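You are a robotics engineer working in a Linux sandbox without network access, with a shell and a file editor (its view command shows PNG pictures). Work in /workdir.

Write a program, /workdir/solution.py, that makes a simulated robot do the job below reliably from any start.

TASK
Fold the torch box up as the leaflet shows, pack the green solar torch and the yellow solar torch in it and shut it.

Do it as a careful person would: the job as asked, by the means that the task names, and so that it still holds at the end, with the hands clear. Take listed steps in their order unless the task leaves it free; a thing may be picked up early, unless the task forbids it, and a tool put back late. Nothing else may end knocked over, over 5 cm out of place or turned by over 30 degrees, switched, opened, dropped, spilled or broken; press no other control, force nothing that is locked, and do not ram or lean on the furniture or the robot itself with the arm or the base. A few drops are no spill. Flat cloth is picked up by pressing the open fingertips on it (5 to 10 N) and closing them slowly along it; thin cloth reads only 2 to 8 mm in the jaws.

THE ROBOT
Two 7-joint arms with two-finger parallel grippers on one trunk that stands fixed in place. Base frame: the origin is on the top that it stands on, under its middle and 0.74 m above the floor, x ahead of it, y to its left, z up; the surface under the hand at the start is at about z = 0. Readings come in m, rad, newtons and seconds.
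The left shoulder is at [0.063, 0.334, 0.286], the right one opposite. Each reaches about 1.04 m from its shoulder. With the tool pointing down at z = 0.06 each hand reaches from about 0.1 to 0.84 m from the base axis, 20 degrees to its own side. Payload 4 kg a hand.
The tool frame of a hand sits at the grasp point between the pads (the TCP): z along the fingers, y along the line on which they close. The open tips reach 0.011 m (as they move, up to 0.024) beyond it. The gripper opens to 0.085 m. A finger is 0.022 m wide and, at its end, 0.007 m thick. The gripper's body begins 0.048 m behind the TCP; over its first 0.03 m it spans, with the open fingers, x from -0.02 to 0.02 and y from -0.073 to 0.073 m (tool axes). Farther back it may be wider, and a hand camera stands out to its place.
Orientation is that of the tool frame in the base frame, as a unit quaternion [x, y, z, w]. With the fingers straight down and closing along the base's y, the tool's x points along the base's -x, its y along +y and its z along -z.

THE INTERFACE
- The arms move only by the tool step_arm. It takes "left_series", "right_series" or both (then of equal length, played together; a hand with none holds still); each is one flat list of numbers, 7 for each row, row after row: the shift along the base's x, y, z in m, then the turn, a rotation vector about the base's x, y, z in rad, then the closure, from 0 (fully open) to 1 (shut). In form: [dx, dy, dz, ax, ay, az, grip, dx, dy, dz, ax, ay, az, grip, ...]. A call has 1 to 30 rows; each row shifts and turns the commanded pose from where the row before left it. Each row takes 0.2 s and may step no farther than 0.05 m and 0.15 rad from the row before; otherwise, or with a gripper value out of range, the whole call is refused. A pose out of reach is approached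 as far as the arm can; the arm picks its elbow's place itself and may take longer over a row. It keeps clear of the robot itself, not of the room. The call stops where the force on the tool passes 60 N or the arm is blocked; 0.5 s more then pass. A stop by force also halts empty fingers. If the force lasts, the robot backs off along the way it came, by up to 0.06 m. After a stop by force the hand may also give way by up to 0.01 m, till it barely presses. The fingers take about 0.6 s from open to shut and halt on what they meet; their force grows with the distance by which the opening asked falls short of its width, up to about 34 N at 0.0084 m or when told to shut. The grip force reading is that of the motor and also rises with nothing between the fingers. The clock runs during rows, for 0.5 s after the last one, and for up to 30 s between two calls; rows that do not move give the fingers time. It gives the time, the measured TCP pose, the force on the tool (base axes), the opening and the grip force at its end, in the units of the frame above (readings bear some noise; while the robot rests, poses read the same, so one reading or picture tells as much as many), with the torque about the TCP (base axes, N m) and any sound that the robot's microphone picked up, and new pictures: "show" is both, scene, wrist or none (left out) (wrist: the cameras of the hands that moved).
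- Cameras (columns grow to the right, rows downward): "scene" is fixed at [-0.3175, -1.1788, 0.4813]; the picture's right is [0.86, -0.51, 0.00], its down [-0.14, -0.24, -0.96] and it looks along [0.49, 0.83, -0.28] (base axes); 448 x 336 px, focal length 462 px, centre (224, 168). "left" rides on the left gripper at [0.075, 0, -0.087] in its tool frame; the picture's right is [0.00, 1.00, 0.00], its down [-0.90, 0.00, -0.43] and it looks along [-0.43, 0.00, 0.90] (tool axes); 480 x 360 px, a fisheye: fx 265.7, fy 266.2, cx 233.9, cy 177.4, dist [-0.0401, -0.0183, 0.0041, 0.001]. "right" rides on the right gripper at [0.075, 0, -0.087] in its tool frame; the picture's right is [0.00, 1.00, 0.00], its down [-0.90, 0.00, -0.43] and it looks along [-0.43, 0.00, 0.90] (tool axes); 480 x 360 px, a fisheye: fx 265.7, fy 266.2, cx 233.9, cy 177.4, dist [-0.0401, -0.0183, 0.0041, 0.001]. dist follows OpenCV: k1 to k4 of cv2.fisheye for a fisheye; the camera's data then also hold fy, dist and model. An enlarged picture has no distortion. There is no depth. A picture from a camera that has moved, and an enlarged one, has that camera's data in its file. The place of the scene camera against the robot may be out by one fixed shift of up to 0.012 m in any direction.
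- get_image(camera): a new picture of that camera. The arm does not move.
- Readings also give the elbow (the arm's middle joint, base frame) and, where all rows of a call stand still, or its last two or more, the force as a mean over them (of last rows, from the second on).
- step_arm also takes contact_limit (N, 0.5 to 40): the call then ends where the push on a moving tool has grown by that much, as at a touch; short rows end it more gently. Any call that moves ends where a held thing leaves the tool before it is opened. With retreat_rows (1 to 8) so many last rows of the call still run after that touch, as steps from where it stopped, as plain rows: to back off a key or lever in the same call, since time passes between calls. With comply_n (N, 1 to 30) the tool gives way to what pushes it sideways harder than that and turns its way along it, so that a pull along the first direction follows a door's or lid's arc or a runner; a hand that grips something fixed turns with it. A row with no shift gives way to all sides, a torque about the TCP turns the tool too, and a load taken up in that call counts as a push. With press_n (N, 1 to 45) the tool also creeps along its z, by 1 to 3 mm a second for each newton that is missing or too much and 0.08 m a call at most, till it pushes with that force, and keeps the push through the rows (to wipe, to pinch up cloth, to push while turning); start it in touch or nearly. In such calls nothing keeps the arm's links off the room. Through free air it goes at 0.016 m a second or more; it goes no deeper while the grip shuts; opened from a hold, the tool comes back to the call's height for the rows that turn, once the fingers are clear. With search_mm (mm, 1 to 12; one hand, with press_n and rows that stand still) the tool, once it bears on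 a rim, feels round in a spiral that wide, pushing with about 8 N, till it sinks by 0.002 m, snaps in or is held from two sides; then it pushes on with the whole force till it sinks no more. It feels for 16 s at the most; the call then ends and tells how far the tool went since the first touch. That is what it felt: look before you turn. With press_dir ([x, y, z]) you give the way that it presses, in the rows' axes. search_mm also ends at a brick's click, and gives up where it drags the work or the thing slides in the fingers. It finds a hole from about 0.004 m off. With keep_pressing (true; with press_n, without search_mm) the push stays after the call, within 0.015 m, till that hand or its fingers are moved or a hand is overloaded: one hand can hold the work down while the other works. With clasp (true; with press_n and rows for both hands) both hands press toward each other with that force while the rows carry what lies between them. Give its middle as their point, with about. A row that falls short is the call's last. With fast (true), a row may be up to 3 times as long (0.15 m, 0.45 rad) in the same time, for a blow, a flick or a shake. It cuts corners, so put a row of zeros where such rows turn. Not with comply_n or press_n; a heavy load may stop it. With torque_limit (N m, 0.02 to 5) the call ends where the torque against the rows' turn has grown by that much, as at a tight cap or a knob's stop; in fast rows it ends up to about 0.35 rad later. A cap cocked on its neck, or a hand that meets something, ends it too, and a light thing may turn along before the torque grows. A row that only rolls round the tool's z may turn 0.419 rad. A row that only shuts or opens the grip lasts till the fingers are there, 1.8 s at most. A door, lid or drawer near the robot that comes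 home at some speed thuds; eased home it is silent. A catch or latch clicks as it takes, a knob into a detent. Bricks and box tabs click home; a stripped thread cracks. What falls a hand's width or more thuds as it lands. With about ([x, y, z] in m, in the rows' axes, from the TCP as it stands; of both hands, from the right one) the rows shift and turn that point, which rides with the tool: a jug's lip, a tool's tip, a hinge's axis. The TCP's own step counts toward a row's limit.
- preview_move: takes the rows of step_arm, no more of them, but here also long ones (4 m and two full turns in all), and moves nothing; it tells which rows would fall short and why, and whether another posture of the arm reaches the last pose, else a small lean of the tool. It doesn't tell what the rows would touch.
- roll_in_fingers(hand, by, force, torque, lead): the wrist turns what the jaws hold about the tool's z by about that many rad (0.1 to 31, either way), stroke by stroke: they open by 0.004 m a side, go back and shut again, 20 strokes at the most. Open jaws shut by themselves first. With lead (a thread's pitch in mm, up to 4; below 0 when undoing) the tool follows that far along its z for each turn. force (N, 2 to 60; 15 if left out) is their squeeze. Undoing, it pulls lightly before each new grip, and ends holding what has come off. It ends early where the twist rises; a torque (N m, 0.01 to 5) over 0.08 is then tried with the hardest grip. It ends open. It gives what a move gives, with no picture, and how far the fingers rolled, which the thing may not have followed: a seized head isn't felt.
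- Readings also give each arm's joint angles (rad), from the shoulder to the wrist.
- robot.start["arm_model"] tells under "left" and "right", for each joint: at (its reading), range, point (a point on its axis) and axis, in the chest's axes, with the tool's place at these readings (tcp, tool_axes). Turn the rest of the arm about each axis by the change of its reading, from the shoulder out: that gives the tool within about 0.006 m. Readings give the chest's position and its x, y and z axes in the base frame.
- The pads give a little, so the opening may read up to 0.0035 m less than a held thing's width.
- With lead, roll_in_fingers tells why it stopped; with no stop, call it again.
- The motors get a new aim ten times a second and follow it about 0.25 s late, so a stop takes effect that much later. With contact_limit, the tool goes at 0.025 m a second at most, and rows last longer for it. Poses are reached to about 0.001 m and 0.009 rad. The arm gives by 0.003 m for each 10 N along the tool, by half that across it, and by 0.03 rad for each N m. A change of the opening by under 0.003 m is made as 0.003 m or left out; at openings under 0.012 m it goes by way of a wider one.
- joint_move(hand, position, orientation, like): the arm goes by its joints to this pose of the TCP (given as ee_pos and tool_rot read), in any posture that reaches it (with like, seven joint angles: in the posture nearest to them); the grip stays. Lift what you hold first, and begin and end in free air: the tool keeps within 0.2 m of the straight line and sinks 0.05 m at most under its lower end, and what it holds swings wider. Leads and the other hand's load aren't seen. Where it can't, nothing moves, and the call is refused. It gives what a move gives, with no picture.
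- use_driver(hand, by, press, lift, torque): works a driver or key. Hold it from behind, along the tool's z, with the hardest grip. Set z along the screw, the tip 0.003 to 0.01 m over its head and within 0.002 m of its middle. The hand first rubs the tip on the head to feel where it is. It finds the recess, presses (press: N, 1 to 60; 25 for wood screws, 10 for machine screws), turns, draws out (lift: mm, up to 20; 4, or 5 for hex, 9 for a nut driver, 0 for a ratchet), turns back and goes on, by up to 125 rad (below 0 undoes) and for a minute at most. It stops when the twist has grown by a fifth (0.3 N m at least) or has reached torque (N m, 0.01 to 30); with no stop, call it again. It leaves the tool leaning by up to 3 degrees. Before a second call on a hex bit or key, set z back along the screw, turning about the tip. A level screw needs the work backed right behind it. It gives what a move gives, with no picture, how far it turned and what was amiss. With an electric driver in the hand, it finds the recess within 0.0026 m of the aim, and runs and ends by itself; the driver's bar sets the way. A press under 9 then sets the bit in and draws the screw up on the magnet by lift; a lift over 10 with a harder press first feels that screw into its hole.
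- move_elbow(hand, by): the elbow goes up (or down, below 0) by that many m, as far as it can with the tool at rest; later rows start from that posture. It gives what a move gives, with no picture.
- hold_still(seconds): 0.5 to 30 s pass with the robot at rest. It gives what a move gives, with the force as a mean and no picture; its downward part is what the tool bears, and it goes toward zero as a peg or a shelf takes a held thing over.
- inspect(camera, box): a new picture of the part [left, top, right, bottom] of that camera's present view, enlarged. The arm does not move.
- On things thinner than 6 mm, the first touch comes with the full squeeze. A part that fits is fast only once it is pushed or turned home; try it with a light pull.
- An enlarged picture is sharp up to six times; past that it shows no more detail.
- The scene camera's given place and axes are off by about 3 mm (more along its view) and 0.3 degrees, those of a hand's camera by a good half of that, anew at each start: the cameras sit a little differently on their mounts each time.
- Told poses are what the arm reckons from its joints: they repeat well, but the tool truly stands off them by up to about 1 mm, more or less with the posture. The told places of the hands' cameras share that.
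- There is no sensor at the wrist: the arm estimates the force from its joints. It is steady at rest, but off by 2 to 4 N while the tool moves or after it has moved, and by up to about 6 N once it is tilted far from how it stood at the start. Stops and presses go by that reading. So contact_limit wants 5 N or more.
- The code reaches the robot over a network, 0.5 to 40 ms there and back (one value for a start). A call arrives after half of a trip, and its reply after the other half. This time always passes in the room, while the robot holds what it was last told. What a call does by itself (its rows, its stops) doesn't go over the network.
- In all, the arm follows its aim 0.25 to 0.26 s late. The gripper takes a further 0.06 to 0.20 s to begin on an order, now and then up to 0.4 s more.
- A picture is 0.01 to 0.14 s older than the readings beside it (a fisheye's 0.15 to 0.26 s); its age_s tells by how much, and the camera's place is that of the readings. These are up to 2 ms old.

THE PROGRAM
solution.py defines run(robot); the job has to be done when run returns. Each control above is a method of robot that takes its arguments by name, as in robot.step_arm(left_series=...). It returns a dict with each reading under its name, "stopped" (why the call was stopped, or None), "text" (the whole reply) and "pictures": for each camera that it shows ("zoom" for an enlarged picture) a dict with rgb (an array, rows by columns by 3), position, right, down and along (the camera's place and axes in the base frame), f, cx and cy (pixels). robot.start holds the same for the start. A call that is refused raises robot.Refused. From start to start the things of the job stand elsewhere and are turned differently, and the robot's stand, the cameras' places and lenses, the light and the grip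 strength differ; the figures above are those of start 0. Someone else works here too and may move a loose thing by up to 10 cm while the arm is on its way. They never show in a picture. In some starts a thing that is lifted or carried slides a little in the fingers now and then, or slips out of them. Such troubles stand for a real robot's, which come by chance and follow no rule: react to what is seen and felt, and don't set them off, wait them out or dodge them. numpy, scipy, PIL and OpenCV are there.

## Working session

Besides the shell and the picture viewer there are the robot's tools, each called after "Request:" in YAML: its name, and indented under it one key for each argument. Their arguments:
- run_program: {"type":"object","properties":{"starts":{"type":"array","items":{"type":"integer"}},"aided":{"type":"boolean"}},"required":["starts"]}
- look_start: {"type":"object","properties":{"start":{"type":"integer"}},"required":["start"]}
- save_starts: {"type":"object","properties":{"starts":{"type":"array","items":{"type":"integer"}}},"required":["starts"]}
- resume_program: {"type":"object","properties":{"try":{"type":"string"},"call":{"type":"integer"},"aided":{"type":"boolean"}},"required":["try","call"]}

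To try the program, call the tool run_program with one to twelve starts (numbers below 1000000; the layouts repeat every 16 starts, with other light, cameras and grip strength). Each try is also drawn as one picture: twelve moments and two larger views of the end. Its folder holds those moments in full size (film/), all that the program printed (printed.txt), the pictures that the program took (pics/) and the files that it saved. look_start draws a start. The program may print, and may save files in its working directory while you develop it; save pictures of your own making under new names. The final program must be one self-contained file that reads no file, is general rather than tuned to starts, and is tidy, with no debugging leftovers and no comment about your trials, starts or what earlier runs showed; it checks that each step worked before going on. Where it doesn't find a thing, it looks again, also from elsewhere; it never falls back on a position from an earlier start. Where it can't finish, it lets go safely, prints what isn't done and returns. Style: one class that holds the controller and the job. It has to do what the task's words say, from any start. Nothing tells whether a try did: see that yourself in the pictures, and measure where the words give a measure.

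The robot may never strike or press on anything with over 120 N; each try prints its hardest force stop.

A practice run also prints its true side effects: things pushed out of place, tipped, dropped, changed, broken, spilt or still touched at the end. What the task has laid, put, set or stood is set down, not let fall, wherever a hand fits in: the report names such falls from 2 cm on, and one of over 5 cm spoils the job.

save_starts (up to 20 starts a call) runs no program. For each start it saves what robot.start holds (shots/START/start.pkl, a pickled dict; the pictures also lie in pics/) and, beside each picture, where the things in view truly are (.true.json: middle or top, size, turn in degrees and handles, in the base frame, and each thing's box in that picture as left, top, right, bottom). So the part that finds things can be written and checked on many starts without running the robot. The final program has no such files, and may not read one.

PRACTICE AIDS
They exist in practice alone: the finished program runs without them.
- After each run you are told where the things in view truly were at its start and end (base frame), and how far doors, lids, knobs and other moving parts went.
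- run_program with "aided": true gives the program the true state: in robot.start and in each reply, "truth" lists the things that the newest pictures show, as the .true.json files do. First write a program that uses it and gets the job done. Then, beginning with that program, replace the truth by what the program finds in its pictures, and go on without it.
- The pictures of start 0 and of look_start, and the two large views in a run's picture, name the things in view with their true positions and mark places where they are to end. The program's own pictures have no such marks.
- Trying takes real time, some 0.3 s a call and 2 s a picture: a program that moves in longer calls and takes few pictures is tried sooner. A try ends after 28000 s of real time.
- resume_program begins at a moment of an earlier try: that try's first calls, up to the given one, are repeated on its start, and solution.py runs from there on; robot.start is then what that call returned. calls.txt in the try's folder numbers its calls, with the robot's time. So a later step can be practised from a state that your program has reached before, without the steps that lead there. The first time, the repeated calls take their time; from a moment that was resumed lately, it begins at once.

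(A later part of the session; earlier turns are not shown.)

```bash
cd /workdir; cat src/e_steps.py
```

```text
    # ------------------------------------------------------------------ handling the card

    def approach(self, hand, key, grip):
        """Bring a hand to hover over a key while the other one is at home."""
        self.go_home(other(hand))
        self.travel(hand, key[0] + HOVER * UP, key[1], grip)
        self.check_box(self.view(hand))

    def pin(self, plan, wanted=0.008):
        """Hold the card down with the shut fingertips of the hand that does not fold; its lag tells how hard."""
        hand = other(plan.hand)
        self.approach(hand, plan.pin, 1.0)
        self.ease(hand, (plan.pin[0] + 0.006 * UP, None))
        lag = -0.005
        for _ in range(4):
            self.shift(hand, (lag - wanted) * UP, step=0.004)
            lag = self.pose(hand)[0][2] - self.aim[hand][0][2]
            if lag > wanted - 0.0014:
                return
        raise Trouble("the card is not pinned")

    def unpin(self, plan):
        self.shift(other(plan.hand), 0.025 * UP, step=0.012)

    def nip(self, hand, key):
        self.ease(hand, key[:2])
        self.take_hold(hand, "card", 0.75, 0.9, 1.0)

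    def drag(self, handle, hand, poses):
        """Take a side between the fingers and slide the box through the poses."""
        first, *keys = self.dragging_stroke(handle, np.vstack([pose_of(self.box), poses]))
        self.approach(hand, (first[0] - HOVER * (first[1][:, 2] + UP), first[1]), 0.55)
        self.nip(hand, first)
        self.outcomes = [posed(pose) for pose in poses[::-1]]
        self.move(hand, [(p + 0.001 * UP, axes) for p, axes, _ in keys] + [keys[-1][:2]], step=0.015, swing=0.05)
        self.box, self.outcomes = {**self.box, **posed(poses[-1])}, [{}]
        self.release(hand, 0.65)
        self.shift(hand, -0.05 * keys[-1][1][:, 2], step=0.02)
        self.see_box()

    def push(self, keys, hand, poses):
        """Slide the flat blank through the poses, with a fingertip that runs on the table."""
        self.approach(hand, keys[0], 1.0)
        self.ease(hand, (keys[0][0] + 0.008 * UP, None))
        self.outcomes = [posed(poses[-1])]
        self.move(hand, keys + shifted(keys[-1:], keys[0][0] - keys[1][0]), step=0.005)
        self.box, self.outcomes = {**self.box, **posed(poses[-1])}, [{}]
        self.shift(hand, 0.04 * UP, step=0.02)
        self.see_box()

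    @staticmethod
    def leading(point, inward, camera):
        """The key that puts the leading edge of the shut fingertips at the point."""
        axes = downward(camera)
        return point - axes @ [np.sign(camera @ inward) * PAD_HALF, 0, TIP], axes, 1.0

    def prying_stroke(self, hinge, outward, length, camera, angle=38, arch=0.0):
        """Push on the edge of a flat panel, carry it a little way up by friction and let it go.

        arch is what the panel shortens by as it bends. None if the finger would catch the table's edge instead."""
        def key(degrees, radius):
            return self.leading(hinge + radius * raised(outward, degrees) - depth * UP, -outward, camera)

        margin = self.support(hinge + length * outward)
        if -0.012 < margin < 0.018:
            return None
        depth = 0.0015 if margin > 0 else 0.003
        return ([key(0, length + 0.008)], [key(part * angle, length - 0.003 - part * arch) for part in np.linspace(0, 1, 9)],
                [key(angle, length + 0.012), key(0.7 * angle, length + 0.012), key(14, length + 0.012)])

    def pry_up(self, hand, approach, lift, release, bite):
        """Play a prying stroke, fitted to where the edge stops the finger and by a bite beyond. Returns the edge's offset."""
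        inward = unit(lift[0][0] - approach[-1][0])
        self.travel(hand, approach[0][0] + 0.01 * UP, *approach[0][1:])
        self.move(hand, approach, step=0.006)
        reached = -np.inf
        for extra in np.arange(-0.003, 0.0085, 0.0016):
            self.move(hand, [(lift[0][0] + extra * inward, None)], step=0.003)
            before, reached = reached, (self.pose(hand)[0] - lift[0][0]) @ inward
            if extra - reached > (0.0028 if reached - before < 0.0008 else 0.006):
                break
        else:
            raise Trouble("the finger does not feel the edge of the card")
        offset = (reached + 0.003) * inward
        self.move(hand, shifted(lift, offset + bite * inward), step=0.008)
        self.wait(3)
        self.move(hand, shifted(release, offset), step=0.015)
        return offset

    def get_under(self, plan, pry, keys, lifted, bite=0.0):
        """Bring the finger under a panel, prying that up unless it is lifted already. Returns the keys, fitted to its edge."""
        if not lifted:
            return shifted(keys, self.pry_up(plan.hand, *pry, bite + 0.0003 * self.attempt))
        self.travel(plan.hand, keys[0][0] + 0.01 * UP, *keys[0][1:])
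        return keys

    def folding_stroke(self, hinge, outward, length, angle, camera):
        """Come under the lifted edge, walk the panel upright, then fold it over by its back."""
        points = [hinge + (length + 0.01) * outward + 0.003 * UP]
        for a in [*np.arange(16, 90, 7.0), *np.arange(90, angle, 10.0), angle]:
            back = hinge + CARD / 2 * raised(outward, a - 90)
            points.append(back + length * raised(outward, a) - 0.001 * outward - (0.015 + back[2]) * UP if a < 90
                          else back + (length - 0.016) * raised(outward, a) + CARD / 2 * UP)
        return [self.leading(point, -outward, camera) for point in points]

    def fold_over(self, panel, hinges, way, length, spots, favourite, angle, outcome):
        """Crease a panel that lies on the table so far that it springs back to where it is wanted.

        hinges are (cost, u, v) on its crease; way is the direction in u and v in which it lies."""
        def strokes():
            outward, found = way[0] * self.across + way[1] * self.along, []
            for (cost, u, v), facing in itertools.product(hinges, (1, -1)):
                pry = self.prying_stroke(self.at(u, v), outward, length, facing * outward)
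                fold = self.folding_stroke(self.at(u, v), outward, length, angle, facing * outward)
                found += [(cost, sum(pry, []) + fold, (pry, fold, outward))] if pry else []
            return found

        plan = self.prepare(strokes, lambda: self.pins(spots), [{panel: a} for a in np.linspace(0, angle, 13)], favourite)
        hand, (pry, fold, outward) = plan.hand, plan.stroke
        self.pin(plan)
        self.outcomes = [outcome] + [{panel: a} for a in (1, 20, 35, 50, 65, 78, 104)]
        fold = self.get_under(plan, pry, fold, self.angle(panel) > 11 + 4 * self.attempt)
        self.move(hand, fold, step=0.01)
        self.wait(7)
        back = fold[:-int(angle / 20) - 2:-1]
        self.move(hand, back + [(back[-1][0] + 0.015 * outward, None)], step=0.015)
        self.shift(hand, 0.04 * UP)
        self.unpin(plan)
        self.see_box(0.04 + 0.75 * hinges[0][2])

    # ------------------------------------------------------------------ the leaflet's steps

    def raise_side(self, side):
        name = SIDES[side]
        hinges = [(0.02 * abs(v), side * SIDE_U, v) for v in (0, -0.035, 0.035, -0.068, 0.068)]
        spots = [(0.02 * abs(v) + 0.02 * abs(u), -side * u, v) for u in (0.0, 0.025, 0.05, -0.015) for v in (0, -0.06, 0.06)]
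        self.fold_over(f"{name} side", hinges, (side, 0), WALL, spots, TRAY_STATION, 163 if self.angle(f"{name} side") > 70 else 160,
                       {f"{name} side": 92, f"{name} front ear": -30, f"{name} back ear": -30})

    def fold_ear(self, side, end):
        """Take an ear between the fingers and turn it about its crease into the box, while the other hand pins that.

        A splayed ear is first pushed in line with its side: nipped askew, it dips and catches on the end wall."""
        def strokes():
            hinge = self.side_point(side, end * EAR_V, 0.046 + TIP)
            ways = [np.cos(a) * end * self.along - np.sin(a) * side * self.across for a in np.radians(angles)]
            options = [[(hinge + 0.042 * way, downward(facing * way), grip) for way, grip in zip(ways, [0.55, 0.75] + [1.0] * 19)]
                       for facing in (1, -1)]
            return [(0.0, keys, keys) for keys in options]

        ear = f"{SIDES[side]} {ENDS[end]} ear"
        angles = np.r_[self.angle(ear), np.linspace(max(self.angle(ear), -5), 153, 20)]
        spots = [(0.0, u, v) for u in (0, -0.06, 0.06) for v in (-0.2, -0.12, 0.12, 0.2, 0.28)]
        plan = self.prepare(strokes, lambda: self.pins(spots), [{ear: a} for a in range(0, 150, 30)], TRAY_STATION)
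        hand, keys = plan.hand, plan.stroke
        self.pin(plan, 0.004)
        self.travel(hand, keys[0][0] + HOVER * UP, *keys[0][1:])
        self.ease(hand, keys[0])
        self.move(hand, keys[1:2], swing=0.1)
        self.take_hold(hand, "card", 0.9, 1.0)
        try:
            self.move(hand, keys[2:], torque_limit=0.7)
        finally:
            reached = angles[np.argmin([np.linalg.norm(key[0] - self.pose(hand)[0]) for key in keys])]
            self.outcomes = [{ear: a} for a in (SET * reached, -30, -10)]
        self.wait(7)
        self.move(hand, [key for a, key in zip(angles, keys) if a > 85][::-1])
        self.release(hand, 0.75)
        self.shift(hand, 0.04 * UP, step=0.02)
        self.unpin(plan)
        self.see_box()

    def front_point(self, u, root, roll, reach):
        """A point on the outer face of the inner wall, for given angles of the front wall and of the roll."""
        def way(degrees):
            return raised(-self.along, degrees)

        return (self.at(u, -END_V, CARD / 2) + WALL * way(root) + 0.005 * way(root + roll / 2)
                + reach * way(root + roll) + CARD / 2 * way(root + roll - 90))

    def front_stroke(self, u, first, second, sway):
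        """Lift the far edge of the inner wall, push the front wall upright, then roll the wall over."""
        def swayed(axes, part=1.0):
            return turn(np.cross(UP, self.far * self.across), sway * part) @ axes

        def nose(point, lean=0.0, under=0.0):
            axes = swayed(downward(first * self.along, lean, -self.along), (lean / 30) ** 2)
            return point - axes @ [first * PAD_HALF, 0, TIP - under], axes, 1.0

        def fork(point, lean, opening, offset):
            axes = swayed(downward(second * self.across, lean, -self.along))
            ahead = np.sign(axes[:, 1] @ self.along) * axes[:, 1]
            return point - offset * ahead - tip_reach(opening) * axes[:, 2], axes, 1 - opening / OPENING

        pry = self.prying_stroke(self.at(u, -END_V), -self.along, FRONT, first * self.along, 52, 0.003)
        lift = [nose(self.at(u, -END_V - FRONT - 0.01, 0.005))]
        lift += [nose(self.front_point(u, root, roll, 0.063), lean, under) for root, roll, lean, under in
                 ((12, 2, 5, 0.023), (17, 6, 18, 0.022), (22, 10, 30, 0.023), (28, 14, 30, 0.026), (35, 16, 30, 0.028))]
        lift += [nose(self.front_point(u, root, 18, 0.037), 30) for root in (45, 55, 65, 75, 85, 90)]
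        roll = [fork(self.front_point(u, 90, roll, 0.037), 30, opening, opening / 2 + PAD_THICK)
                for roll, opening in ((30, 0), (35, 0.02), (45, 0.045), (58, 0.045), (70, 0.045))]
        roll += [fork(self.at(u, -END_V - CARD / 2, z), lean, opening, -opening / 2) for z, lean, opening in
                 ((0.054, 30, 0.045), (0.052, 15, 0.045), (0.046, 0, 0.045), (0.032, 0, 0.04),
                  (0.024, 0, 0.032), (0.02, 0, 0.026), (0.021, 0, 0.02), (0.023, 0, 0.012))]
        if self.angle("inner wall") > 40:
            return [], [], [fork(self.at(u, -END_V - out, z), 30, 0.07, -0.035) for out, z in ((0.06, 0.04), (0.002, 0.05))] + roll[5:]
        return pry, lift, roll

    def lock_tabs(self, hand):
        """Close the fingers lightly on the double wall, easing it up, then push it down till its tabs click."""
        for inward, opening in ((0.0025, 0.003), (0.0, 0.003), (0.0, 0.0), (0.0, 0.0)):
            if self.width(hand) > 0.009:
                self.move(hand, [(self.aim[hand][0] + 0.002 * UP - inward * self.along, None, 1 - opening / OPENING)], rest=2)
        for opening in (0.003,) * 6 + (0.0015,) * 2:
            if not self.clicks and self.width(hand) < 0.009:
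                self.move(hand, [(self.aim[hand][0] - 0.003 * UP, None, 1 - opening / OPENING)], step=0.002, rest=1)
        self.set_grip(hand, 0.7)

    def roll_front_wall(self):
        def strokes():
            found = []
            for u, first, second, sway in itertools.product((0, 0.02, -0.02), (1, -1), (1, -1), (0, 12)):
                pry, lift, roll = self.front_stroke(u, first, second, sway)
                if pry is not None:
                    found.append((0.05 * abs(u) + 0.0004 * sway, sum(pry, []) + lift + roll, (pry, lift, roll)))
            return found

        def state(root, roll):
            return {"front wall": root, "wall top": roll / 2, "inner wall": roll / 2}

        spots = [(0.02 * v, u, v) for u in (0, -0.03, 0.03) for v in (0.02, 0.04, 0.055)]
        states = [state(a, 0) for a in range(15, 90, 15)] + [state(90, a) for a in range(30, 181, 15)]
        plan = self.prepare(strokes, lambda: self.pins(spots), states, TRAY_STATION)
        hand, (pry, lift, roll) = plan.hand, plan.stroke
        self.pin(plan)
        self.outcomes = [state(90, 180)] + [state(*pair) for pair in itertools.product((1, 15, 30, 45, 55), (0, 30, 60, 90, 110))]
        self.clicks = 0
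        keys = self.get_under(plan, pry, lift + roll, self.angle("front wall") > 12, 0.0004)
        if lift:
            self.move(hand, keys[:len(lift)], step=0.008, swing=0.07)
            self.wait(3)
        self.move(hand, keys[len(lift):], step=0.012, swing=0.1, rest=1)
        self.lock_tabs(hand)
        self.shift(hand, 0.075 * UP, step=0.02)
        self.unpin(plan)
        self.see_box()

    def tip_tray(self, farthest, last):
        """Take the empty tray by a side, tip it about its back crease to one angle to the table, and let it go at another."""
        def strokes():
            frames, found = [card_frames({**self.box, "floor": a})["floor"] for a in angles], []
            for side, facing, extra in itertools.product(SIDES, (1, -1), (0, 12, -12, -22)):
                lean = angles.mean() + extra
                point, tool = [side * SIDE_U, 0.001 * (lean - 33), 0.057], downward(np.array([0, facing, 0]), lean, [0, -1])
                keys = [(origin + axes @ point + 0.00003 * a * UP, axes @ tool, 1.0) for a, (axes, origin) in zip(angles, frames)]
                found += [(0.0001 * abs(extra), keys, keys)] if facing > 0 or lean < 26 else []
            return found

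        angles, bend = np.linspace(self.angle("floor"), farthest, 13), sum(map(self.angle, ROCKERS))
        plan = self.prepare(strokes, None, [{"floor": a, "back wall": max(bend - a, 0)} for a in angles[::2]], LID_STATION)
        hand, keys = plan.hand, plan.stroke
        self.approach(hand, keys[0], 0.55)
< truncated lines 263-309 >
...p.cross(UP, self.far * self.across), sway * lean / 30) @ downward(facing * self.along, lean, self.along)
            return self.lid_point(u, angles, reach) - axes @ [-facing * PAD_HALF, 0, TIP - under], axes, 1.0

        low = [angles for angles in ((2, 9), (8, 12), (13, 14), (19, 14), (26, 14), (33, 14))
               if sum(angles) > self.slope() - 12 or angles[0] > 15]
        for u, facing, sway, slope in itertools.product(self.far * np.array([0, 0.04, -0.04, 0.07]), (1, -1), (0, 15), slopes):
            if self.angle("lid") > 20:
                keys = [key((back, self.angle("lid")), 0.012, min(130 - 1.3 * back, 30))
                        for back in np.linspace(self.angle("back wall") - 14, 90, 8)]
                keys = shifted(keys[:1], 0.02 * self.along) + keys + [key((90, 36), 0.04, 8)]
            else:
                keys = [key(low[0], LID + 0.045, slope, 0.014)]
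                keys += [key(angles, LID, slope, min(0.013 + 0.0005 * angles[0], 0.022)) for angles in low]
                keys += [key((back, 14), LID, 30, 0.022) for back in (40, 46)]
                keys += [key(angles, reach, lean) for angles, reach, lean in
                         (((54, 14), 0.135, 30), ((62, 14), 0.13, 30), ((66, 15), 0.1, 30), ((70, 16), 0.07, 30),
                          ((80, 18), 0.07, 27), ((90, 20), 0.07, 18), ((90, 32), 0.07, 8))]
            yield 0.05 * abs(u) + 0.0003 * sway - 0.0002 * (slope - 30), u, facing, keys

    def shutting_stroke(self, u, first, second):
        """Bend the lid over; then, with one finger on it, tuck the flap in with the other and press the lid home."""
        def fork(angles, reach, offset, opening=0.08):
            return (self.lid_point(u, angles, reach) + offset * self.along + tip_reach(opening) * UP,
                    downward(second * self.across), 1 - opening / OPENING)

        over = [self.leading(self.lid_point(u, (90, lid), reach), -self.along, first * self.along)
                for lid, reach in ((42, 0.075), (52, 0.09), (60, 0.11))] + [fork((90, 62), 0.13, PAD_THICK, 0)]
        tuck = [fork(angles, reach, 0.04) for angles, reach in
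                (((90, 61), 0.133), ((90, 62), LID), ((89, 62, 66), 0.018), ((89, 62, 66), 0.04), ((88, 63, 76), 0.039),
                 ((87, 64, 86), 0.038), ((86, 66, 96), 0.036), ((84, 70, 107), 0.035), ((84, 76, 105), 0.028), ((85, 80, 97), 0.021))]
        return over, tuck + [fork((87, lid), reach, -0.04) for lid, reach in ((81, 0.09), (86, 0.115), (90, 0.139), (93.5, 0.139))]

    def prepare_shutting(self):
        def strokes():
            found = []
            for (cost, u, first, upright), second in itertools.product(self.lid_strokes([30, 18]), (1, -1)):
                over, tuck = self.shutting_stroke(u, first, second)
                found.append((cost, upright + over + tuck, (upright + over, tuck)))
            return found

        states = [{"back wall": a, "lid": 14} for a in (50, 70)] + [{"back wall": 90, "lid": a} for a in (20, 45, 70)]
        return self.prepare(strokes, self.backstops, states, LID_STATION, joins=0.5)

    def shut_lid(self):
        """One hand brings the lid over and tucks the flap in; the other keeps the box from sliding away from it."""
        plan = self.prepare_shutting()
        hand, (over, tuck) = plan.hand, plan.stroke
        self.approach(hand, over[0], 1.0)
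        self.ease(hand, over[0])
        self.outcomes = [{"back wall": back, "lid": lid, "flap": flap} for back, lid, flap in
                         ((88, 92, 88), (88, 80, 80), (85, 65, 60), (60, 55, 60), (45, 45, 60), (39, 33, 60), (35, 8, 57))]
        self.move(hand, over, step=0.012, swing=0.1)
        self.box.update({"back wall": 90, "lid": 62})
        self.travel(other(hand), plan.pin[0] + 0.015 * self.along, *plan.pin[1:])
        self.move(other(hand), [plan.pin], step=0.005)
        if self.move(hand, tuck, step=0.008, contact_limit=16):
            raise Trouble("the flap does not go in")
        self.wait(7)
        self.shift(hand, 0.03 * UP, step=0.005)
        self.shift(other(hand), 0.02 * self.along + 0.01 * UP, step=0.01)
        self.wait(5)
        self.see_box()

    # ------------------------------------------------------------------ the torches

    @staticmethod
    def grasp(torch, facing, lean, roll):
        """The pose that holds a torch by its body, with the wrist leaning along it and rolled round it."""
        axes, origin = torch_frame(torch)
        ahead = np.array([1.0, 0.0, 0.0])
        return origin + axes @ TORCH_GRIP + 0.0003 * abs(roll) * UP, axes @ turn(ahead, roll) @ downward(facing * ahead, lean, ahead)

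    def plan_carry(self, torch, places, leans, rolls=(0,)):
        """The best way to take a torch by its body to one of the places (cost, torch)."""
        around = self.things()
        around = cKDTree(around[(around[:, 2] > 0.012) & (cKDTree(torch_points(torch)).query(around)[0] > 1e-6)])
        strokes = []
        for way in itertools.product((1, -1), leans, rolls):
            start = *self.grasp(torch, *way), 0.25
            ends = [(*self.grasp(goal, *way), 0.4) for _, goal in places]
            filled = self.shape(HANDS[0], [start, *ends], chained=False)[0][:, ARM_BALLS:]
            camera_clear = clearance(filled[:, :3], around) > 0.004
            if (camera_clear[0] and clearance(filled[0], around) > -0.008
                    and any(self.shape(hand, [start])[1][0] > SCANT for hand in HANDS)):
                strokes += [(cost + 0.0003 * abs(way[1]) + 0.001 * abs(way[2]), [start, end], (way, goal))
                            for (cost, goal), end, clear in zip(places, ends, camera_clear[1:]) if clear]
        return self.share(sorted(strokes, key=lambda stroke: stroke[0]), chained=False)

    def carry(self, torch, plan, floor):
        hand, (way, goal) = plan.hand, plan.stroke
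        position, axes = self.grasp(torch, *way)
        self.go_home(other(hand))
        self.travel(hand, position + HOVER * UP, axes, 0.15)
        views = [self.view(hand)]
        seen = fit_torch(views, *either_way(torch))
        share, pixels = agreement(views, "torch", torch_faces(seen))
        if share < 0.85 or pixels < 1500 or grid_steps(pose_of(seen)[None], pose_of(torch)).max() > 1.2:
            raise Trouble("the torch is not where it was")
        torch.update(seen)
        position, axes = self.grasp(torch, *way)
        self.ease(hand, (position + 0.05 * UP, axes, 0.25), (position, None))
        load = (torch_points(torch)[::3] - position) @ axes
        self.take_hold(hand, (position, axes, load), 0.35, 0.5, 1.0)
        if not 0.028 < self.width(hand) < 0.05:
            raise Trouble("the torch is not between the fingers")
        torch["held"] = True
        self.shift(hand, 0.02 * UP, step=0.01)
        position, axes = self.grasp(goal, *way)
        self.travel(hand, position + LIFT * UP, axes, load=load)
        view = self.view(hand)
        self.check_box(view)
        slid = slide_in_fingers(view, goal)
        self.shift(hand, -slid, step=0.02)
        self.set_down(hand, position - slid + floor * UP)
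        torch.update(goal, tilt=0.0, held=False)

    def set_down(self, hand, position):
        if self.width(hand) < 0.025:
            raise Trouble("the torch has slipped out")
        self.move(hand, [(position, None)], contact_limit=8)
        if self.pose(hand)[0][2] > position[2] + 0.02:
            raise Trouble("the torch does not go down")
        self.release(hand, 0.38)
        self.shift(hand, HOVER * UP, step=0.02)

    def park(self, torch, keep_clear=np.zeros((0, 4)), suits=bool):
        """Lay a torch aside in a place that suits, clear of the given balls and, if it can be, of where the box is yet to go."""
        rolled = {"front wall": 90, "wall top": 90, "inner wall": 90}
        stations = [{}, self.station(TRAY_STATION), {**self.station(LID_STATION), **rolled}]
        cards = [covering(card_faces({**self.box, **station}), 3) for station in stations[::2 if self.angle("inner wall") == 90 else 1]]
        corridor = cKDTree(np.vstack([a + part * (b - a) for a, b in zip(cards, cards[1:]) for part in np.linspace(0, 1, 5)]))
        grid = np.array(list(itertools.product(np.arange(-0.2, 0.6, 0.02), np.arange(-0.8, 0.81, 0.02), range(0, 180, 45))))
        half = 0.06 * np.array([heading(yaw) for yaw in grid[:, 2]])
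        middles = grid * [1, 1, 0] + 0.025 * UP
        bodies = balls(middles - half, middles + half, 0.03, 4)
        second = [torch_points(t) for t in self.torches if t is not torch]
        free = ((self.support(bodies).min(1) > 0.04) & (gap(bodies, self.fixtures()) > 0.02)
                & (clearance(bodies, cKDTree(np.vstack([*second, self.leaflet.data * [1, 1, 0]]))) > 0.04)
                & (clearance(bodies, cKDTree(np.vstack([cards[0], keep_clear[keep_clear[:, 3] == 0, :3]]))) > 0.025)
                & (gap(bodies, np.vstack([keep_clear[keep_clear[:, 3] > 0], self.post])) > 0.02))
        reach = np.min([np.linalg.norm(middles - shoulder * [1, 1, 0], axis=1) for shoulder in self.shoulder.values()], axis=0)
        costs = (0.3 * np.maximum(0.08 - clearance(bodies, corridor), 0) + 0.2 * np.maximum(0.08 - self.support(bodies).min(1), 0)
                 + 0.3 * np.maximum(0.28 - reach, 0) + 0.1 * np.maximum(0.15 - grid[:, 0], 0)
                 + 0.015 * np.linalg.norm(middles - place(torch), axis=1))
        places = ((costs[i], posed(grid[i] + [0, 0, flip])) for i in np.flatnonzero(free)[np.argsort(costs[free])][::2]
                  for flip in (0, 180) if suits(posed(grid[i] + [0, 0, flip])))
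        while batch := list(itertools.islice(places, 240)):
            if plan := self.plan_carry(torch, batch, (0, 15, -15, 30, -30), (0, 12, -12)):
                self.carry(torch, plan, 0.0)
                return self.see_box()
        raise Trouble("there is no place to lay a torch aside")

    def pack(self):
        """Lay the next torch in the box, across it; the second one goes head to tail with the first."""
        def plan_from(lying):
            places = [(0.0, posed(self.at(0, v) + [0, 0, self.box["yaw"] + spin])) for spin in turns]
            return self.plan_carry(lying, places, (0, 15, -15))

        if not self.packed:
            self.rest_on("floor")
            self.prepare_shutting()
        torch, v, turns = self.torches[0], -0.019, (0, 180)
        for first_v, first_turn in self.packed:
            v, turns = 0.044 if first_v < 0.012 else -0.019, [180 * (abs(first_turn) < 90)]
        plan = plan_from(torch)
        if plan:
            self.carry(torch, plan, CARD)
            views = self.see_box()
            torch.update(fit_torch(views, torch))
            if agreement(views, "torch", torch_faces(torch))[0] < 0.75:
                raise Trouble("the torch does not lie where it was set down")
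        if self.stowed(torch):
            self.count_packed(torch)
        elif not plan:
            self.park(torch, suits=plan_from)

    # ------------------------------------------------------------------ the job

    def let_go(self):
        """Put back what is carried, open the fingers that hold something and take both hands away."""
        for hand in sorted(HANDS, key=lambda h: -self.pose(h)[0][2]):
            self.aim[hand] = self.pose(hand)
            with contextlib.suppress(Trouble):
                if isinstance(self.holding[hand], tuple) and self.width(hand) > 0.025:
                    position, axes, load = self.holding[hand]
                    self.travel(hand, position + LIFT * UP, axes, load=load)
                    self.set_down(hand, position)
            with contextlib.suppress(Trouble):
                if self.holding[hand] or self.width(hand) > 0.002:
                    self.holding[hand] = None
                    self.release(hand, max(1 - (self.width(hand) + 0.016) / OPENING, 0))
                if self.pose(hand)[0][2] < 0.15:
                    self.shift(hand, 0.04 * UP, step=0.01)
        for torch in self.torches:
            torch["held"] = False
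        for hand in HANDS:
            try:
                self.go_home(hand)
            except Trouble:
                self.unwind(hand)

    def insist(self, what, finished, step):
        """Do a step till it is seen to be finished; after trouble, let go and look at everything anew."""
        self.wary, troubled = True, False
        for self.attempt in range(ATTEMPTS):
            try:
                if troubled:
                    self.let_go()
                    if self.torches or self.packed:
                        self.see_box()
                    if self.torches:
                        self.see_torches()
                    troubled = False
                if not finished():
                    step()
                if finished():
                    return
                troubled = self.attempt > 1
            except Trouble as trouble:
                print(f"While trying to {what}: {trouble}.")
                troubled = True
        raise Trouble(f"the robot could not {what}")

    def steps(self):
        """The job in its order: what a step is for, how to tell that it is finished, and the step."""
        def stands(panel, least):
            return lambda: self.angle(panel) >= least

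        yield "find the blank and the torches", lambda: self.torches, self.survey
        sides = self.far, -self.far
        for side in sides:
            yield f"raise the {SIDES[side]} side", stands(f"{SIDES[side]} side", 87), functools.partial(self.raise_side, side)
        for end, side in itertools.product((1, -1), sides):
            ear = f"{SIDES[side]} {ENDS[end]} ear"
            yield f"fold the {ear} in", stands(ear, 80), functools.partial(self.fold_ear, side, end)
        yield "roll the front wall into its slots", lambda: self.angle("inner wall") == 90 and self.clicks, self.roll_front_wall
        yield "raise the back wall", lambda: self.slope() + self.angle("floor") > 24, self.raise_back_wall
        yield "crease the flap", stands("flap", 48), self.fold_flap
        for side in sides:
            yield f"crease the {SIDES[side]} wing", stands(f"{SIDES[side]} wing", 86), functools.partial(self.fold_wing, side)
        yield "pack the first torch", lambda: len(self.packed) > 0, self.pack
        yield "pack the second torch", lambda: len(self.packed) > 1, self.pack
        yield "shut the lid", lambda: self.slope() > 172, self.shut_lid

    def work(self):
        try:
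            for hand in sorted(HANDS, key=lambda h: -self.pose(h)[0][1] * self.shoulder[h][1]):
                self.unwind(hand)
            for step in self.steps():
                self.insist(*step)
            print("The box is folded, packed and shut.")
        except Trouble as trouble:
            print(f"Not done: {trouble}, and the steps after that are left.")
        with contextlib.suppress(Trouble):
            self.let_go()


def run(robot):
    TorchPacker(robot).work()
```

View /workdir/a.png

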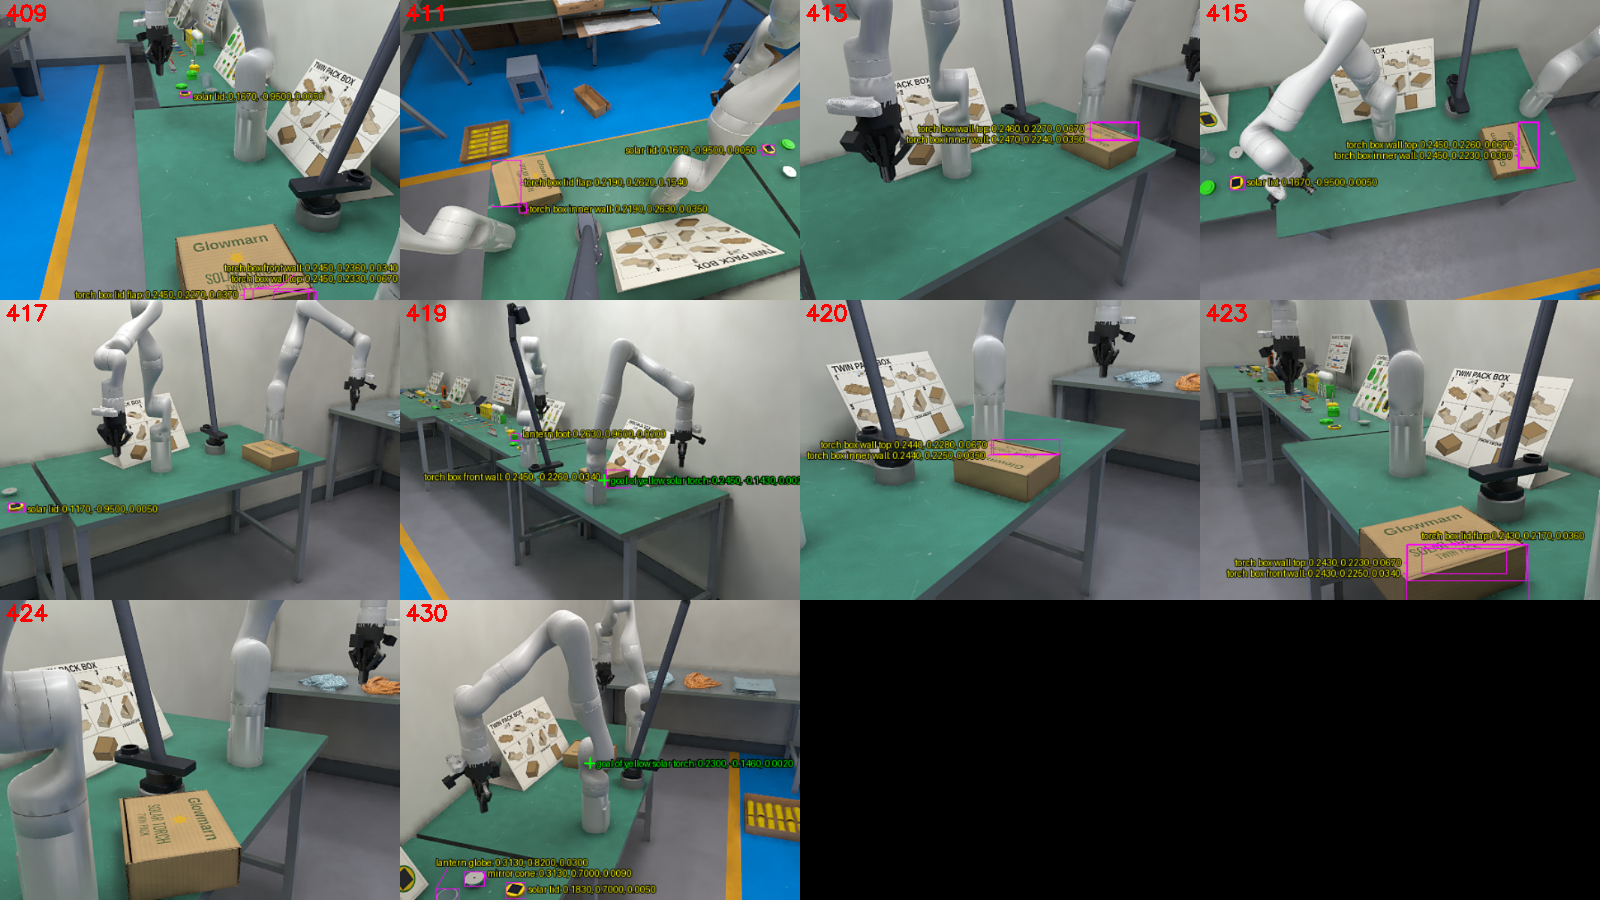

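View /workdir/b.png

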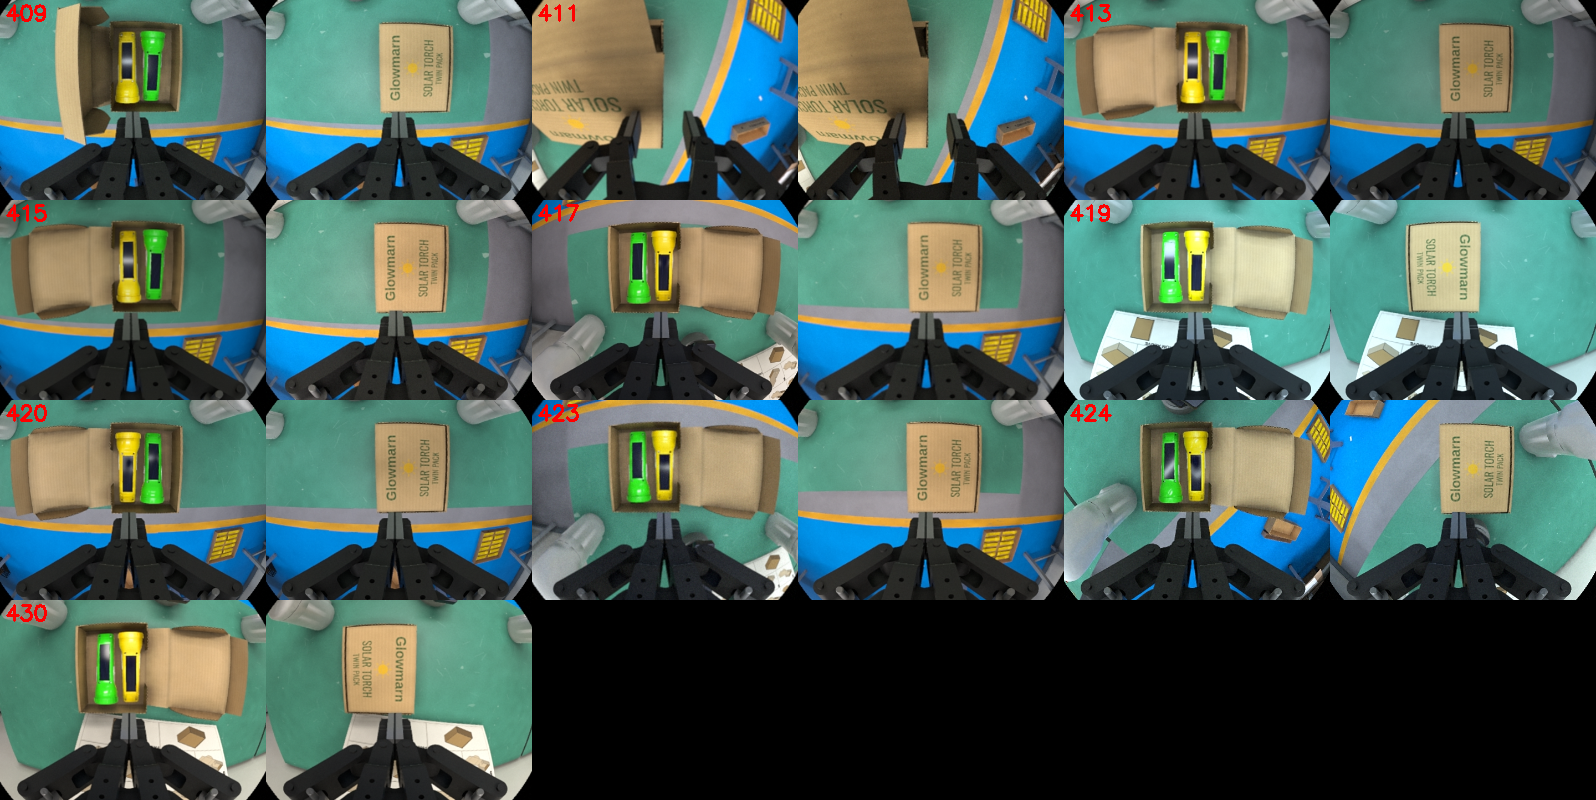

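```bash
cd /workdir; sed -n 260,312p src/e_steps.py; cat src/b_motion.py
```

```text
        plan = self.prepare(strokes, None, [{"floor": a, "back wall": max(bend - a, 0)} for a in angles[::2]], LID_STATION)
        hand, keys = plan.hand, plan.stroke
        self.approach(hand, keys[0], 0.55)
        self.nip(hand, keys[0])
        self.outcomes = [{"floor": last, "back wall": 0} if last > 8 else {"floor": 0, "back wall": bend + 4}]
        self.ease(hand, *keys)
        if last != farthest:
            self.wait(7)
            self.ease(hand, *[key for a, key in zip(angles, keys) if a >= last][::-1])
        self.release(hand, 0.65)
        self.shift(hand, HOVER * UP, step=0.02)
        self.see_box(0.1)

    def raise_back_wall(self):
        """Stand the tray up on its back wall: the table keeps that and the lid flat, so no other crease takes the bend."""
        self.tip_tray(93, 30)

    def rest_on(self, panel):
        """Rock the empty box about its back crease till the floor, or the back wall with the lid, lies on the table."""
        if self.angle(panel) > 8:
            angle = 3 if panel == "floor" else self.angle(panel) - 3
            self.tip_tray(angle, angle)
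        if self.angle(panel) > 8:
            raise Trouble(f"the box does not rest on its {panel}")

    def fold_flap(self):
        self.rest_on("back wall")
        hinges = [(0.02 * abs(u), u, FLAP_V) for u in (0, -0.035, 0.035, -0.07, 0.07)]
        spots = [(0.0, u, v) for u in (0, -0.04, 0.04, -0.08, 0.08) for v in (0.17, 0.19)]
        self.fold_over("flap", hinges, (0, 1), FLAP, spots, LID_STATION, 100, {"flap": 57})

    def fold_wing(self, side):
        self.rest_on("back wall")
        wing = f"{SIDES[side]} wing"
        hinges = [(0.0, side * WING_U, v) for v in (0.228, 0.245, 0.262)]
        spots = [(0.0, -side * u, v) for u in (0, 0.03, 0.06) for v in (0.17, 0.21, 0.25)]
        self.fold_over(wing, hinges, (side, 0), WING, spots, LID_STATION, 160 if self.angle(wing) > 70 else 157, {wing: 92})

    def lid_point(self, u, angles, reach):
        """A point on the outer face of the last panel, for angles of the back wall, the lid and the flap."""
        lengths = (WALL, LID)[:len(angles) - 1] + (reach,)
        return (self.at(u, END_V, CARD / 2) + CARD / 2 * raised(self.along, sum(angles) - 90)
                + sum(length * raised(self.along, a) for length, a in zip(lengths, np.cumsum(angles))))

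    def lid_strokes(self, slopes):
        """The ways (cost, u, facing, keys) to come under the end of the lid and stand the back wall up with it.

        A lid that has been bent before is pushed at its crease instead, so that its wings still clear the ears."""
        def key(angles, reach, lean, under=0.0):
            axes = turn(np.cross(UP, self.far * self.across), sway * lean / 30) @ downward(facing * self.along, lean, self.along)
            return self.lid_point(u, angles, reach) - axes @ [-facing * PAD_HALF, 0, TIP - under], axes, 1.0

        low = [angles for angles in ((2, 9), (8, 12), (13, 14), (19, 14), (26, 14), (33, 14))

class TorchPacker:
    def __init__(self, robot):
        self.robot, self.reading = robot, robot.start
        self.aim = {hand: self.pose(hand) for hand in HANDS}
        self.grip = {hand: float(np.clip(1 - self.width(hand) / OPENING, 0, 1)) for hand in HANDS}
        self.shoulder = {hand: np.r_[robot.start["arm_model"][hand]["point"][0][:2], robot.start["chest position"][2]]
                         for hand in HANDS}
        self.column = {hand: balls(self.shoulder[hand] * [1, 1, 0], self.shoulder[hand], 0.05, 7) for hand in HANDS}
        self.post = np.vstack([[[0, 0, 0.0, 0.052], [0, 0, 0.035, 0.05]],
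                               balls([0.052, 0, 0.11], [-0.08, 0, 0.11], 0.025, 6),
                               balls([0, 0, 0.1], [-0.12, 0, 0.85], 0.022, 22)])
        self.mount = {hand: np.zeros(6) for hand in HANDS}
        self.camera, self.casts = {}, {hand: np.ones((100, 3)) for hand in HANDS}
        self.holding = dict.fromkeys(HANDS)
        self.box, self.torches, self.packed = None, [], []
        self.table = None
        self.leaflet, self.footprint = cKDTree(np.zeros((0, 3))), np.zeros((0, 4))
        self.outcomes = [{}]
        self.attempt = self.clicks = 0
        self.wary = True

    # ------------------------------------------------------------------ readings and rows

    def pose(self, hand):
        return (np.array(self.reading[hand + "_ee_pos"]),
                Rotation.from_quat(self.reading[hand + "_tool_rot"]).as_matrix())

    def width(self, hand):
        return self.reading[hand + "_grip_width"]

    def call(self, name, **arguments):
        try:
            reply = getattr(self.robot, name)(**arguments)
        except self.robot.Refused as refusal:
            raise Trouble(f"the robot refused {name}: {refusal}") from refusal
        if "left_ee_pos" in reply:
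            self.reading = reply
        self.clicks += sum(line.count("click") for line in reply["text"].splitlines() if line.startswith("heard"))
        return reply

    def divided(self, hand, keys, step, swing):
        """A key for each row on the way through the keys: (position, axes) or (position, axes, grip), None for no change."""
        path = [(*self.aim[hand], self.grip[hand])]
        for key in keys:
            position, axes, grip = path[-1]
            shift = np.zeros(3) if key[0] is None else key[0] - position
            spin = np.zeros(3) if key[1] is None else Rotation.from_matrix(key[1] @ axes.T).as_rotvec()
            closing = key[2] - grip if len(key) > 2 else 0.0
            count = int(np.ceil(max(np.linalg.norm(shift) / step, np.linalg.norm(spin) / swing, 0.5) - 1e-6))
            path += [(position + part * shift, cv2.Rodrigues(part * spin)[0] @ axes, grip + part * closing)
                     for part in np.arange(1, count + 1) / count]
        return path[1:]

    def move(self, hand, keys, step=0.04, swing=0.14, rest=0, **options):
        """Play the keys. Tells whether the call ended at a touch that was asked for."""
        path = self.divided(hand, [*keys, *[(None, None)] * rest], step, swing)
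        while path:
            part, path = path[:30], path[30:]
            rows = [[*(b[0] - a[0]), *Rotation.from_matrix(b[1] @ a[1].T).as_rotvec(), np.clip(b[2], 0, 1)]
                    for a, b in zip([self.aim[hand], *part], part)]
            reply = self.call("step_arm", **{hand + "_series": np.ravel(rows).tolist()}, **options)
            stop = reply["stopped"] or ("short of its aim" if "out of reach" in reply["text"] else "")
            row = re.search(r"row (\d+)", stop)
            done = min(int(row[1]), len(part)) - 1 if row else len(part) - 1
            self.aim[hand], self.grip[hand] = self.pose(hand) if stop else part[done][:2], part[done][2]
            if "as much as was asked" in stop:
                return True
            if "left the tool" in stop and not self.holding[hand]:
                path = self.divided(hand, part[done + 1:] + path or part[-1:], step, swing)
            elif stop:
                raise Trouble(f"the {hand} hand was {stop}")
        return False

    def shift(self, hand, by, **options):
        return self.move(hand, [(self.aim[hand][0] + by, None)], **options)

    def ease(self, hand, *keys):
        """Go gently through poses at which nothing should be in the way."""
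        if self.move(hand, keys, contact_limit=12):
            raise Trouble(f"something is in the way of the {hand} hand")

    def set_grip(self, hand, grip):
        self.move(hand, [(None, None, grip)], rest=2)

    def take_hold(self, hand, what, *grips):
        self.holding[hand] = what
        self.move(hand, [(None, None, grip) for grip in grips], rest=3)

    def release(self, hand, grip):
        self.set_grip(hand, grip)
        self.holding[hand] = None

    def wait(self, seconds):
        self.call("hold_still", seconds=seconds)

    # ------------------------------------------------------------------ the arms' own shape

    def posture(self, hand, positions, axes):
        """For each pose, with the elbow up: the elbow, the last joint's roll and the slack to the joints' ends."""
        offset = positions - WRIST * axes[..., 2] - self.shoulder[hand]
        span, line = np.linalg.norm(offset, axis=-1), unit(offset)
        reach = np.clip(span, 0.2, 0.73)[..., None]
        foot = (UPPER_ARM ** 2 - FOREARM ** 2 + reach ** 2) / (2 * reach)
        elbow = foot * line + np.sqrt(UPPER_ARM ** 2 - foot ** 2) * unit(UP - line[..., 2:] * line)
        wrist_bend = np.arccos(np.clip((unit(offset - elbow) * axes[..., 2]).sum(-1), -1, 1))
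        camera = axes[..., 0] + axes[..., 2, :1] * (axes[..., 2] - UP) / (1 - axes[..., 2, 2:])
        roll = np.radians(wrap(bearing(camera) - bearing(line)))
        slack = np.min([span - 0.243, 0.72 - span, 0.1 * (2.0 - wrist_bend), 0.1 * (2.85 - abs(roll)),
                        0.1 * (2.8 - abs(np.radians(bearing(line)))), np.linalg.norm(offset[..., :2], axis=-1) - 0.14], axis=0)
        return self.shoulder[hand] + elbow, roll, slack

    def arm(self, hand, positions, axes, grips, elbows):
        """For each pose, the balls of the arm and then those of the hand."""
        wrists, grips = positions - WRIST * axes[..., 2], np.asarray(grips)[..., None]
        local = np.stack(np.broadcast_arrays(HAND[:, 0], HAND[:, 1] + HAND[:, 2] * (1 - grips) * OPENING,
                                             HAND[:, 3] + HAND[:, 4] * grips), axis=-1)
        centres = positions[..., None, :] + local @ np.swapaxes(axes, -1, -2)
        return np.concatenate([balls(self.shoulder[hand] + 0 * elbows, elbows, 0.052, 9), balls(elbows, wrists, 0.05, 7),
                               balls(wrists, positions - 0.165 * axes[..., 2], 0.046, 4),
                               np.concatenate([centres, 0 * centres[..., :1] + HAND[:, 5:]], axis=-1)], axis=-2)

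    def shape(self, hand, keys, chained=True):
        """For each key, the balls that the arm fills and its room to its own ends and to what stands fixed."""
        positions, axes, grips = (np.array(part) for part in zip(*keys))
        elbows, roll, slack = self.posture(hand, positions, axes)
        if chained:
            slack[1:][abs(np.diff(roll)) > np.pi] = -1.0
        filled = self.arm(hand, positions, axes, grips, elbows)
        columns = np.minimum(gap(filled[:, ARM_BALLS - 4:], self.column[hand]), gap(filled, self.column[other(hand)]))
        round_post = np.maximum(positions[:, 0] + 0.05, positions[:, 1] * np.sign(self.shoulder[hand][1]))
        return filled, np.min([slack, columns - 0.006, gap(filled, self.post), clearance(filled, self.leaflet), round_post], axis=0)

    def standing(self, hand):
        """The balls that the arm fills now."""
        return self.arm(hand, *self.pose(hand), 1 - self.width(hand) / OPENING, np.array(self.reading[hand + "_elbow"]))

    def fixtures(self):
        return np.vstack([self.post, *self.column.values()])

    # ------------------------------------------------------------------ ways through the air

    def sweep(self, hand, points, first_axes, last_axes):
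        """Poses along a polyline; the hand spins the way that its last joint has room for."""
        points = np.array(points)
        run = np.r_[0, np.cumsum(np.linalg.norm(np.diff(points, axis=0), axis=1) + 1e-6)]
        leans, rolls = [], []
        for point, axes in ((points[0], first_axes), (points[-1], last_axes)):
            leans.append(unit(np.cross(-UP, axes[:, 2])) * np.arccos(np.clip(-axes[2, 2], -1, 1)))
            wrist, tool = (bearing(point - back * axes[:, 2] - self.shoulder[hand]) for back in (WRIST, 0))
            rolls.append(wrap(bearing(cv2.Rodrigues(-leans[-1])[0] @ axes[:, 0]) - wrist) + wrap(wrist - tool))
        count = int(np.ceil(max(run[-1] / 0.04, abs(rolls[1] - rolls[0]) / 15,
                                np.linalg.norm(leans[1] - leans[0]) / 0.12, 1)))
        poses = []
        for part in np.arange(1, count + 1) / count:
            point = np.array([np.interp(part * run[-1], run, points[:, i]) for i in range(3)])
            camera = heading(bearing(point - self.shoulder[hand]) + rolls[0] + part * (rolls[1] - rolls[0]))
            poses.append((point, cv2.Rodrigues(leans[0] + part * (leans[1] - leans[0]))[0] @ downward(camera)))
        return poses

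    def route(self, hand, start, goal, obstacle, load=None):
        """The shortest way up, across and down from one key to another that clears the other arm's balls, or None.

        load holds the points of what the hand carries, in the tool's axes; that stays over the table if it can."""
        things, obstacle = cKDTree(self.things()), obstacle + BERTH
        ends, slack = self.shape(hand, [start, goal], chained=False)
        wanted = min(0.02, slack.min() - 0.004, gap(ends + BERTH, obstacle).min() - 0.004)
        ways = []
        for height in (0.12, 0.17, 0.23, 0.29, 0.35):
            first, last = (np.r_[end[0][:2], max(end[0][2], height)] for end in (start, goal))
            angles = np.linspace(*(bearing(p - self.shoulder[hand]) for p in (first, last)), 7)[1:-1]
            ways.append([first, last])
            ways += [[first, np.array([x, y, (first[2] + last[2]) / 2]), last]
                     for x, y in itertools.product((0.12, 0.2, 0.28, 0.36, 0.44), np.arange(-0.6, 0.61, 0.1))]
            ways += [[first, *(self.shoulder[hand] * [1, 1, 0] + radius * heading(a) + UP * first[2] for a in angles), last]
                     for radius in (0.27, 0.31, 0.36)]
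        ways.sort(key=lambda way: np.linalg.norm(np.diff([start[0], *way, goal[0]], axis=0), axis=1).sum())
        best, best_room = None, min(0.0, wanted - 0.004)
        for way in ways:
            air = [(way[0], start[1], start[2])] + [(*pose, goal[2]) for pose in self.sweep(hand, way, start[1], goal[1])]
            filled, slack = self.shape(hand, air + [goal])
            room = min(slack.min(), gap(filled + BERTH, obstacle).min(), clearance(filled[:-1], things).min() + wanted - 0.02)
            if load is not None and room > best_room:
                borne = specks(np.vstack([position + load @ axes.T for position, axes, _ in air]))
                support = self.support(borne[:, :3].reshape(len(air), -1, 3).mean(1))
                room = min(room, wanted, gap(borne, np.vstack([obstacle, self.fixtures()])) + 0.01,
                           min(clearance(borne, things), clearance(borne, self.leaflet)) - 0.015)
                room *= np.interp(min(0.05, support[0], support[-1]) - support.min(), (0.01, 0.022), (1, 0.4))
            if room >= wanted:
                return air + [goal]
            if room > best_room:
                best, best_room = air + [goal], room
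        return best

    def travel(self, hand, position, axes, grip=None, load=None):
        """Bring the hand through the air to a pose that is itself in the air, in legs after which the elbow catches up."""
        self.aim[hand] = self.pose(hand)
        goal = np.array(position, float), axes, self.grip[hand] if grip is None else grip
        keys = self.route(hand, (*self.aim[hand], self.grip[hand]), goal, self.standing(other(hand)), load)
        if keys is None:
            raise Trouble(f"there is no clear way for the {hand} hand")
        low = position[2] < 0.2
        swings = [bearing(key[0] - self.shoulder[hand]) for key in keys[:len(keys) - low]]
        legs = np.cumsum(abs(np.diff(swings, prepend=swings[0]))) // 40
        for leg in np.unique(legs):
            self.move(hand, [keys[i] for i in np.flatnonzero(legs == leg)], step=0.045 if load is None else 0.03, swing=0.148)
            self.raise_elbow(hand)
        if low:
            self.ease(hand, goal)
        if np.linalg.norm(self.pose(hand)[0] - position) > 0.002:
            self.aim[hand] = self.pose(hand)
            self.move(hand, [goal], step=0.02)
        self.raise_elbow(hand)

    def raise_elbow(self, hand):
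        if np.linalg.norm(self.posture(hand, *self.aim[hand])[0] - self.reading[hand + "_elbow"]) > 0.04:
            self.call("move_elbow", hand=hand, by=0.3)

    def home(self, hand):
        side = np.sign(self.shoulder[hand][1])
        return self.shoulder[hand] * [1, 1, 0] + 0.38 * heading(50 * side) + 0.22 * UP, downward(heading(50 * side)), 1.0

    def go_home(self, hand):
        if np.linalg.norm(self.pose(hand)[0] - self.home(hand)[0]) > 0.01:
            if self.route(hand, (*self.pose(hand), self.grip[hand]), self.home(hand), self.standing(other(hand))) is None:
                self.travel(other(hand), *self.home(other(hand)))
            self.travel(hand, *self.home(hand))
        if abs(self.reading[hand + "_joint angles"][2]) > 0.5:
            with contextlib.suppress(Trouble):
                self.straighten(hand, *self.home(hand)[:2])

    def straighten(self, hand, position, axes):
        like = [-np.radians(50), 0.2, 0, 1.8, 0, 1.3, 0]
        self.call("joint_move", hand=hand, position=[float(x) for x in position],
                  orientation=Rotation.from_matrix(axes).as_quat().tolist(), like=like)
        self.aim[hand] = self.pose(hand)

    def unwind(self, hand):
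        """From any posture, bring an arm to its own side with the elbow up and the camera outward."""
        x, y, z = self.aim[hand][0]
        for key in (((x, y, max(z, 0.32)), None), ((min(x, 0.38), y, 0.36), None, 1.0)):
            with contextlib.suppress(Trouble):
                self.move(hand, [key])
        position, axes, _ = self.home(hand)
        self.straighten(hand, position + 0.1 * UP, axes)
```

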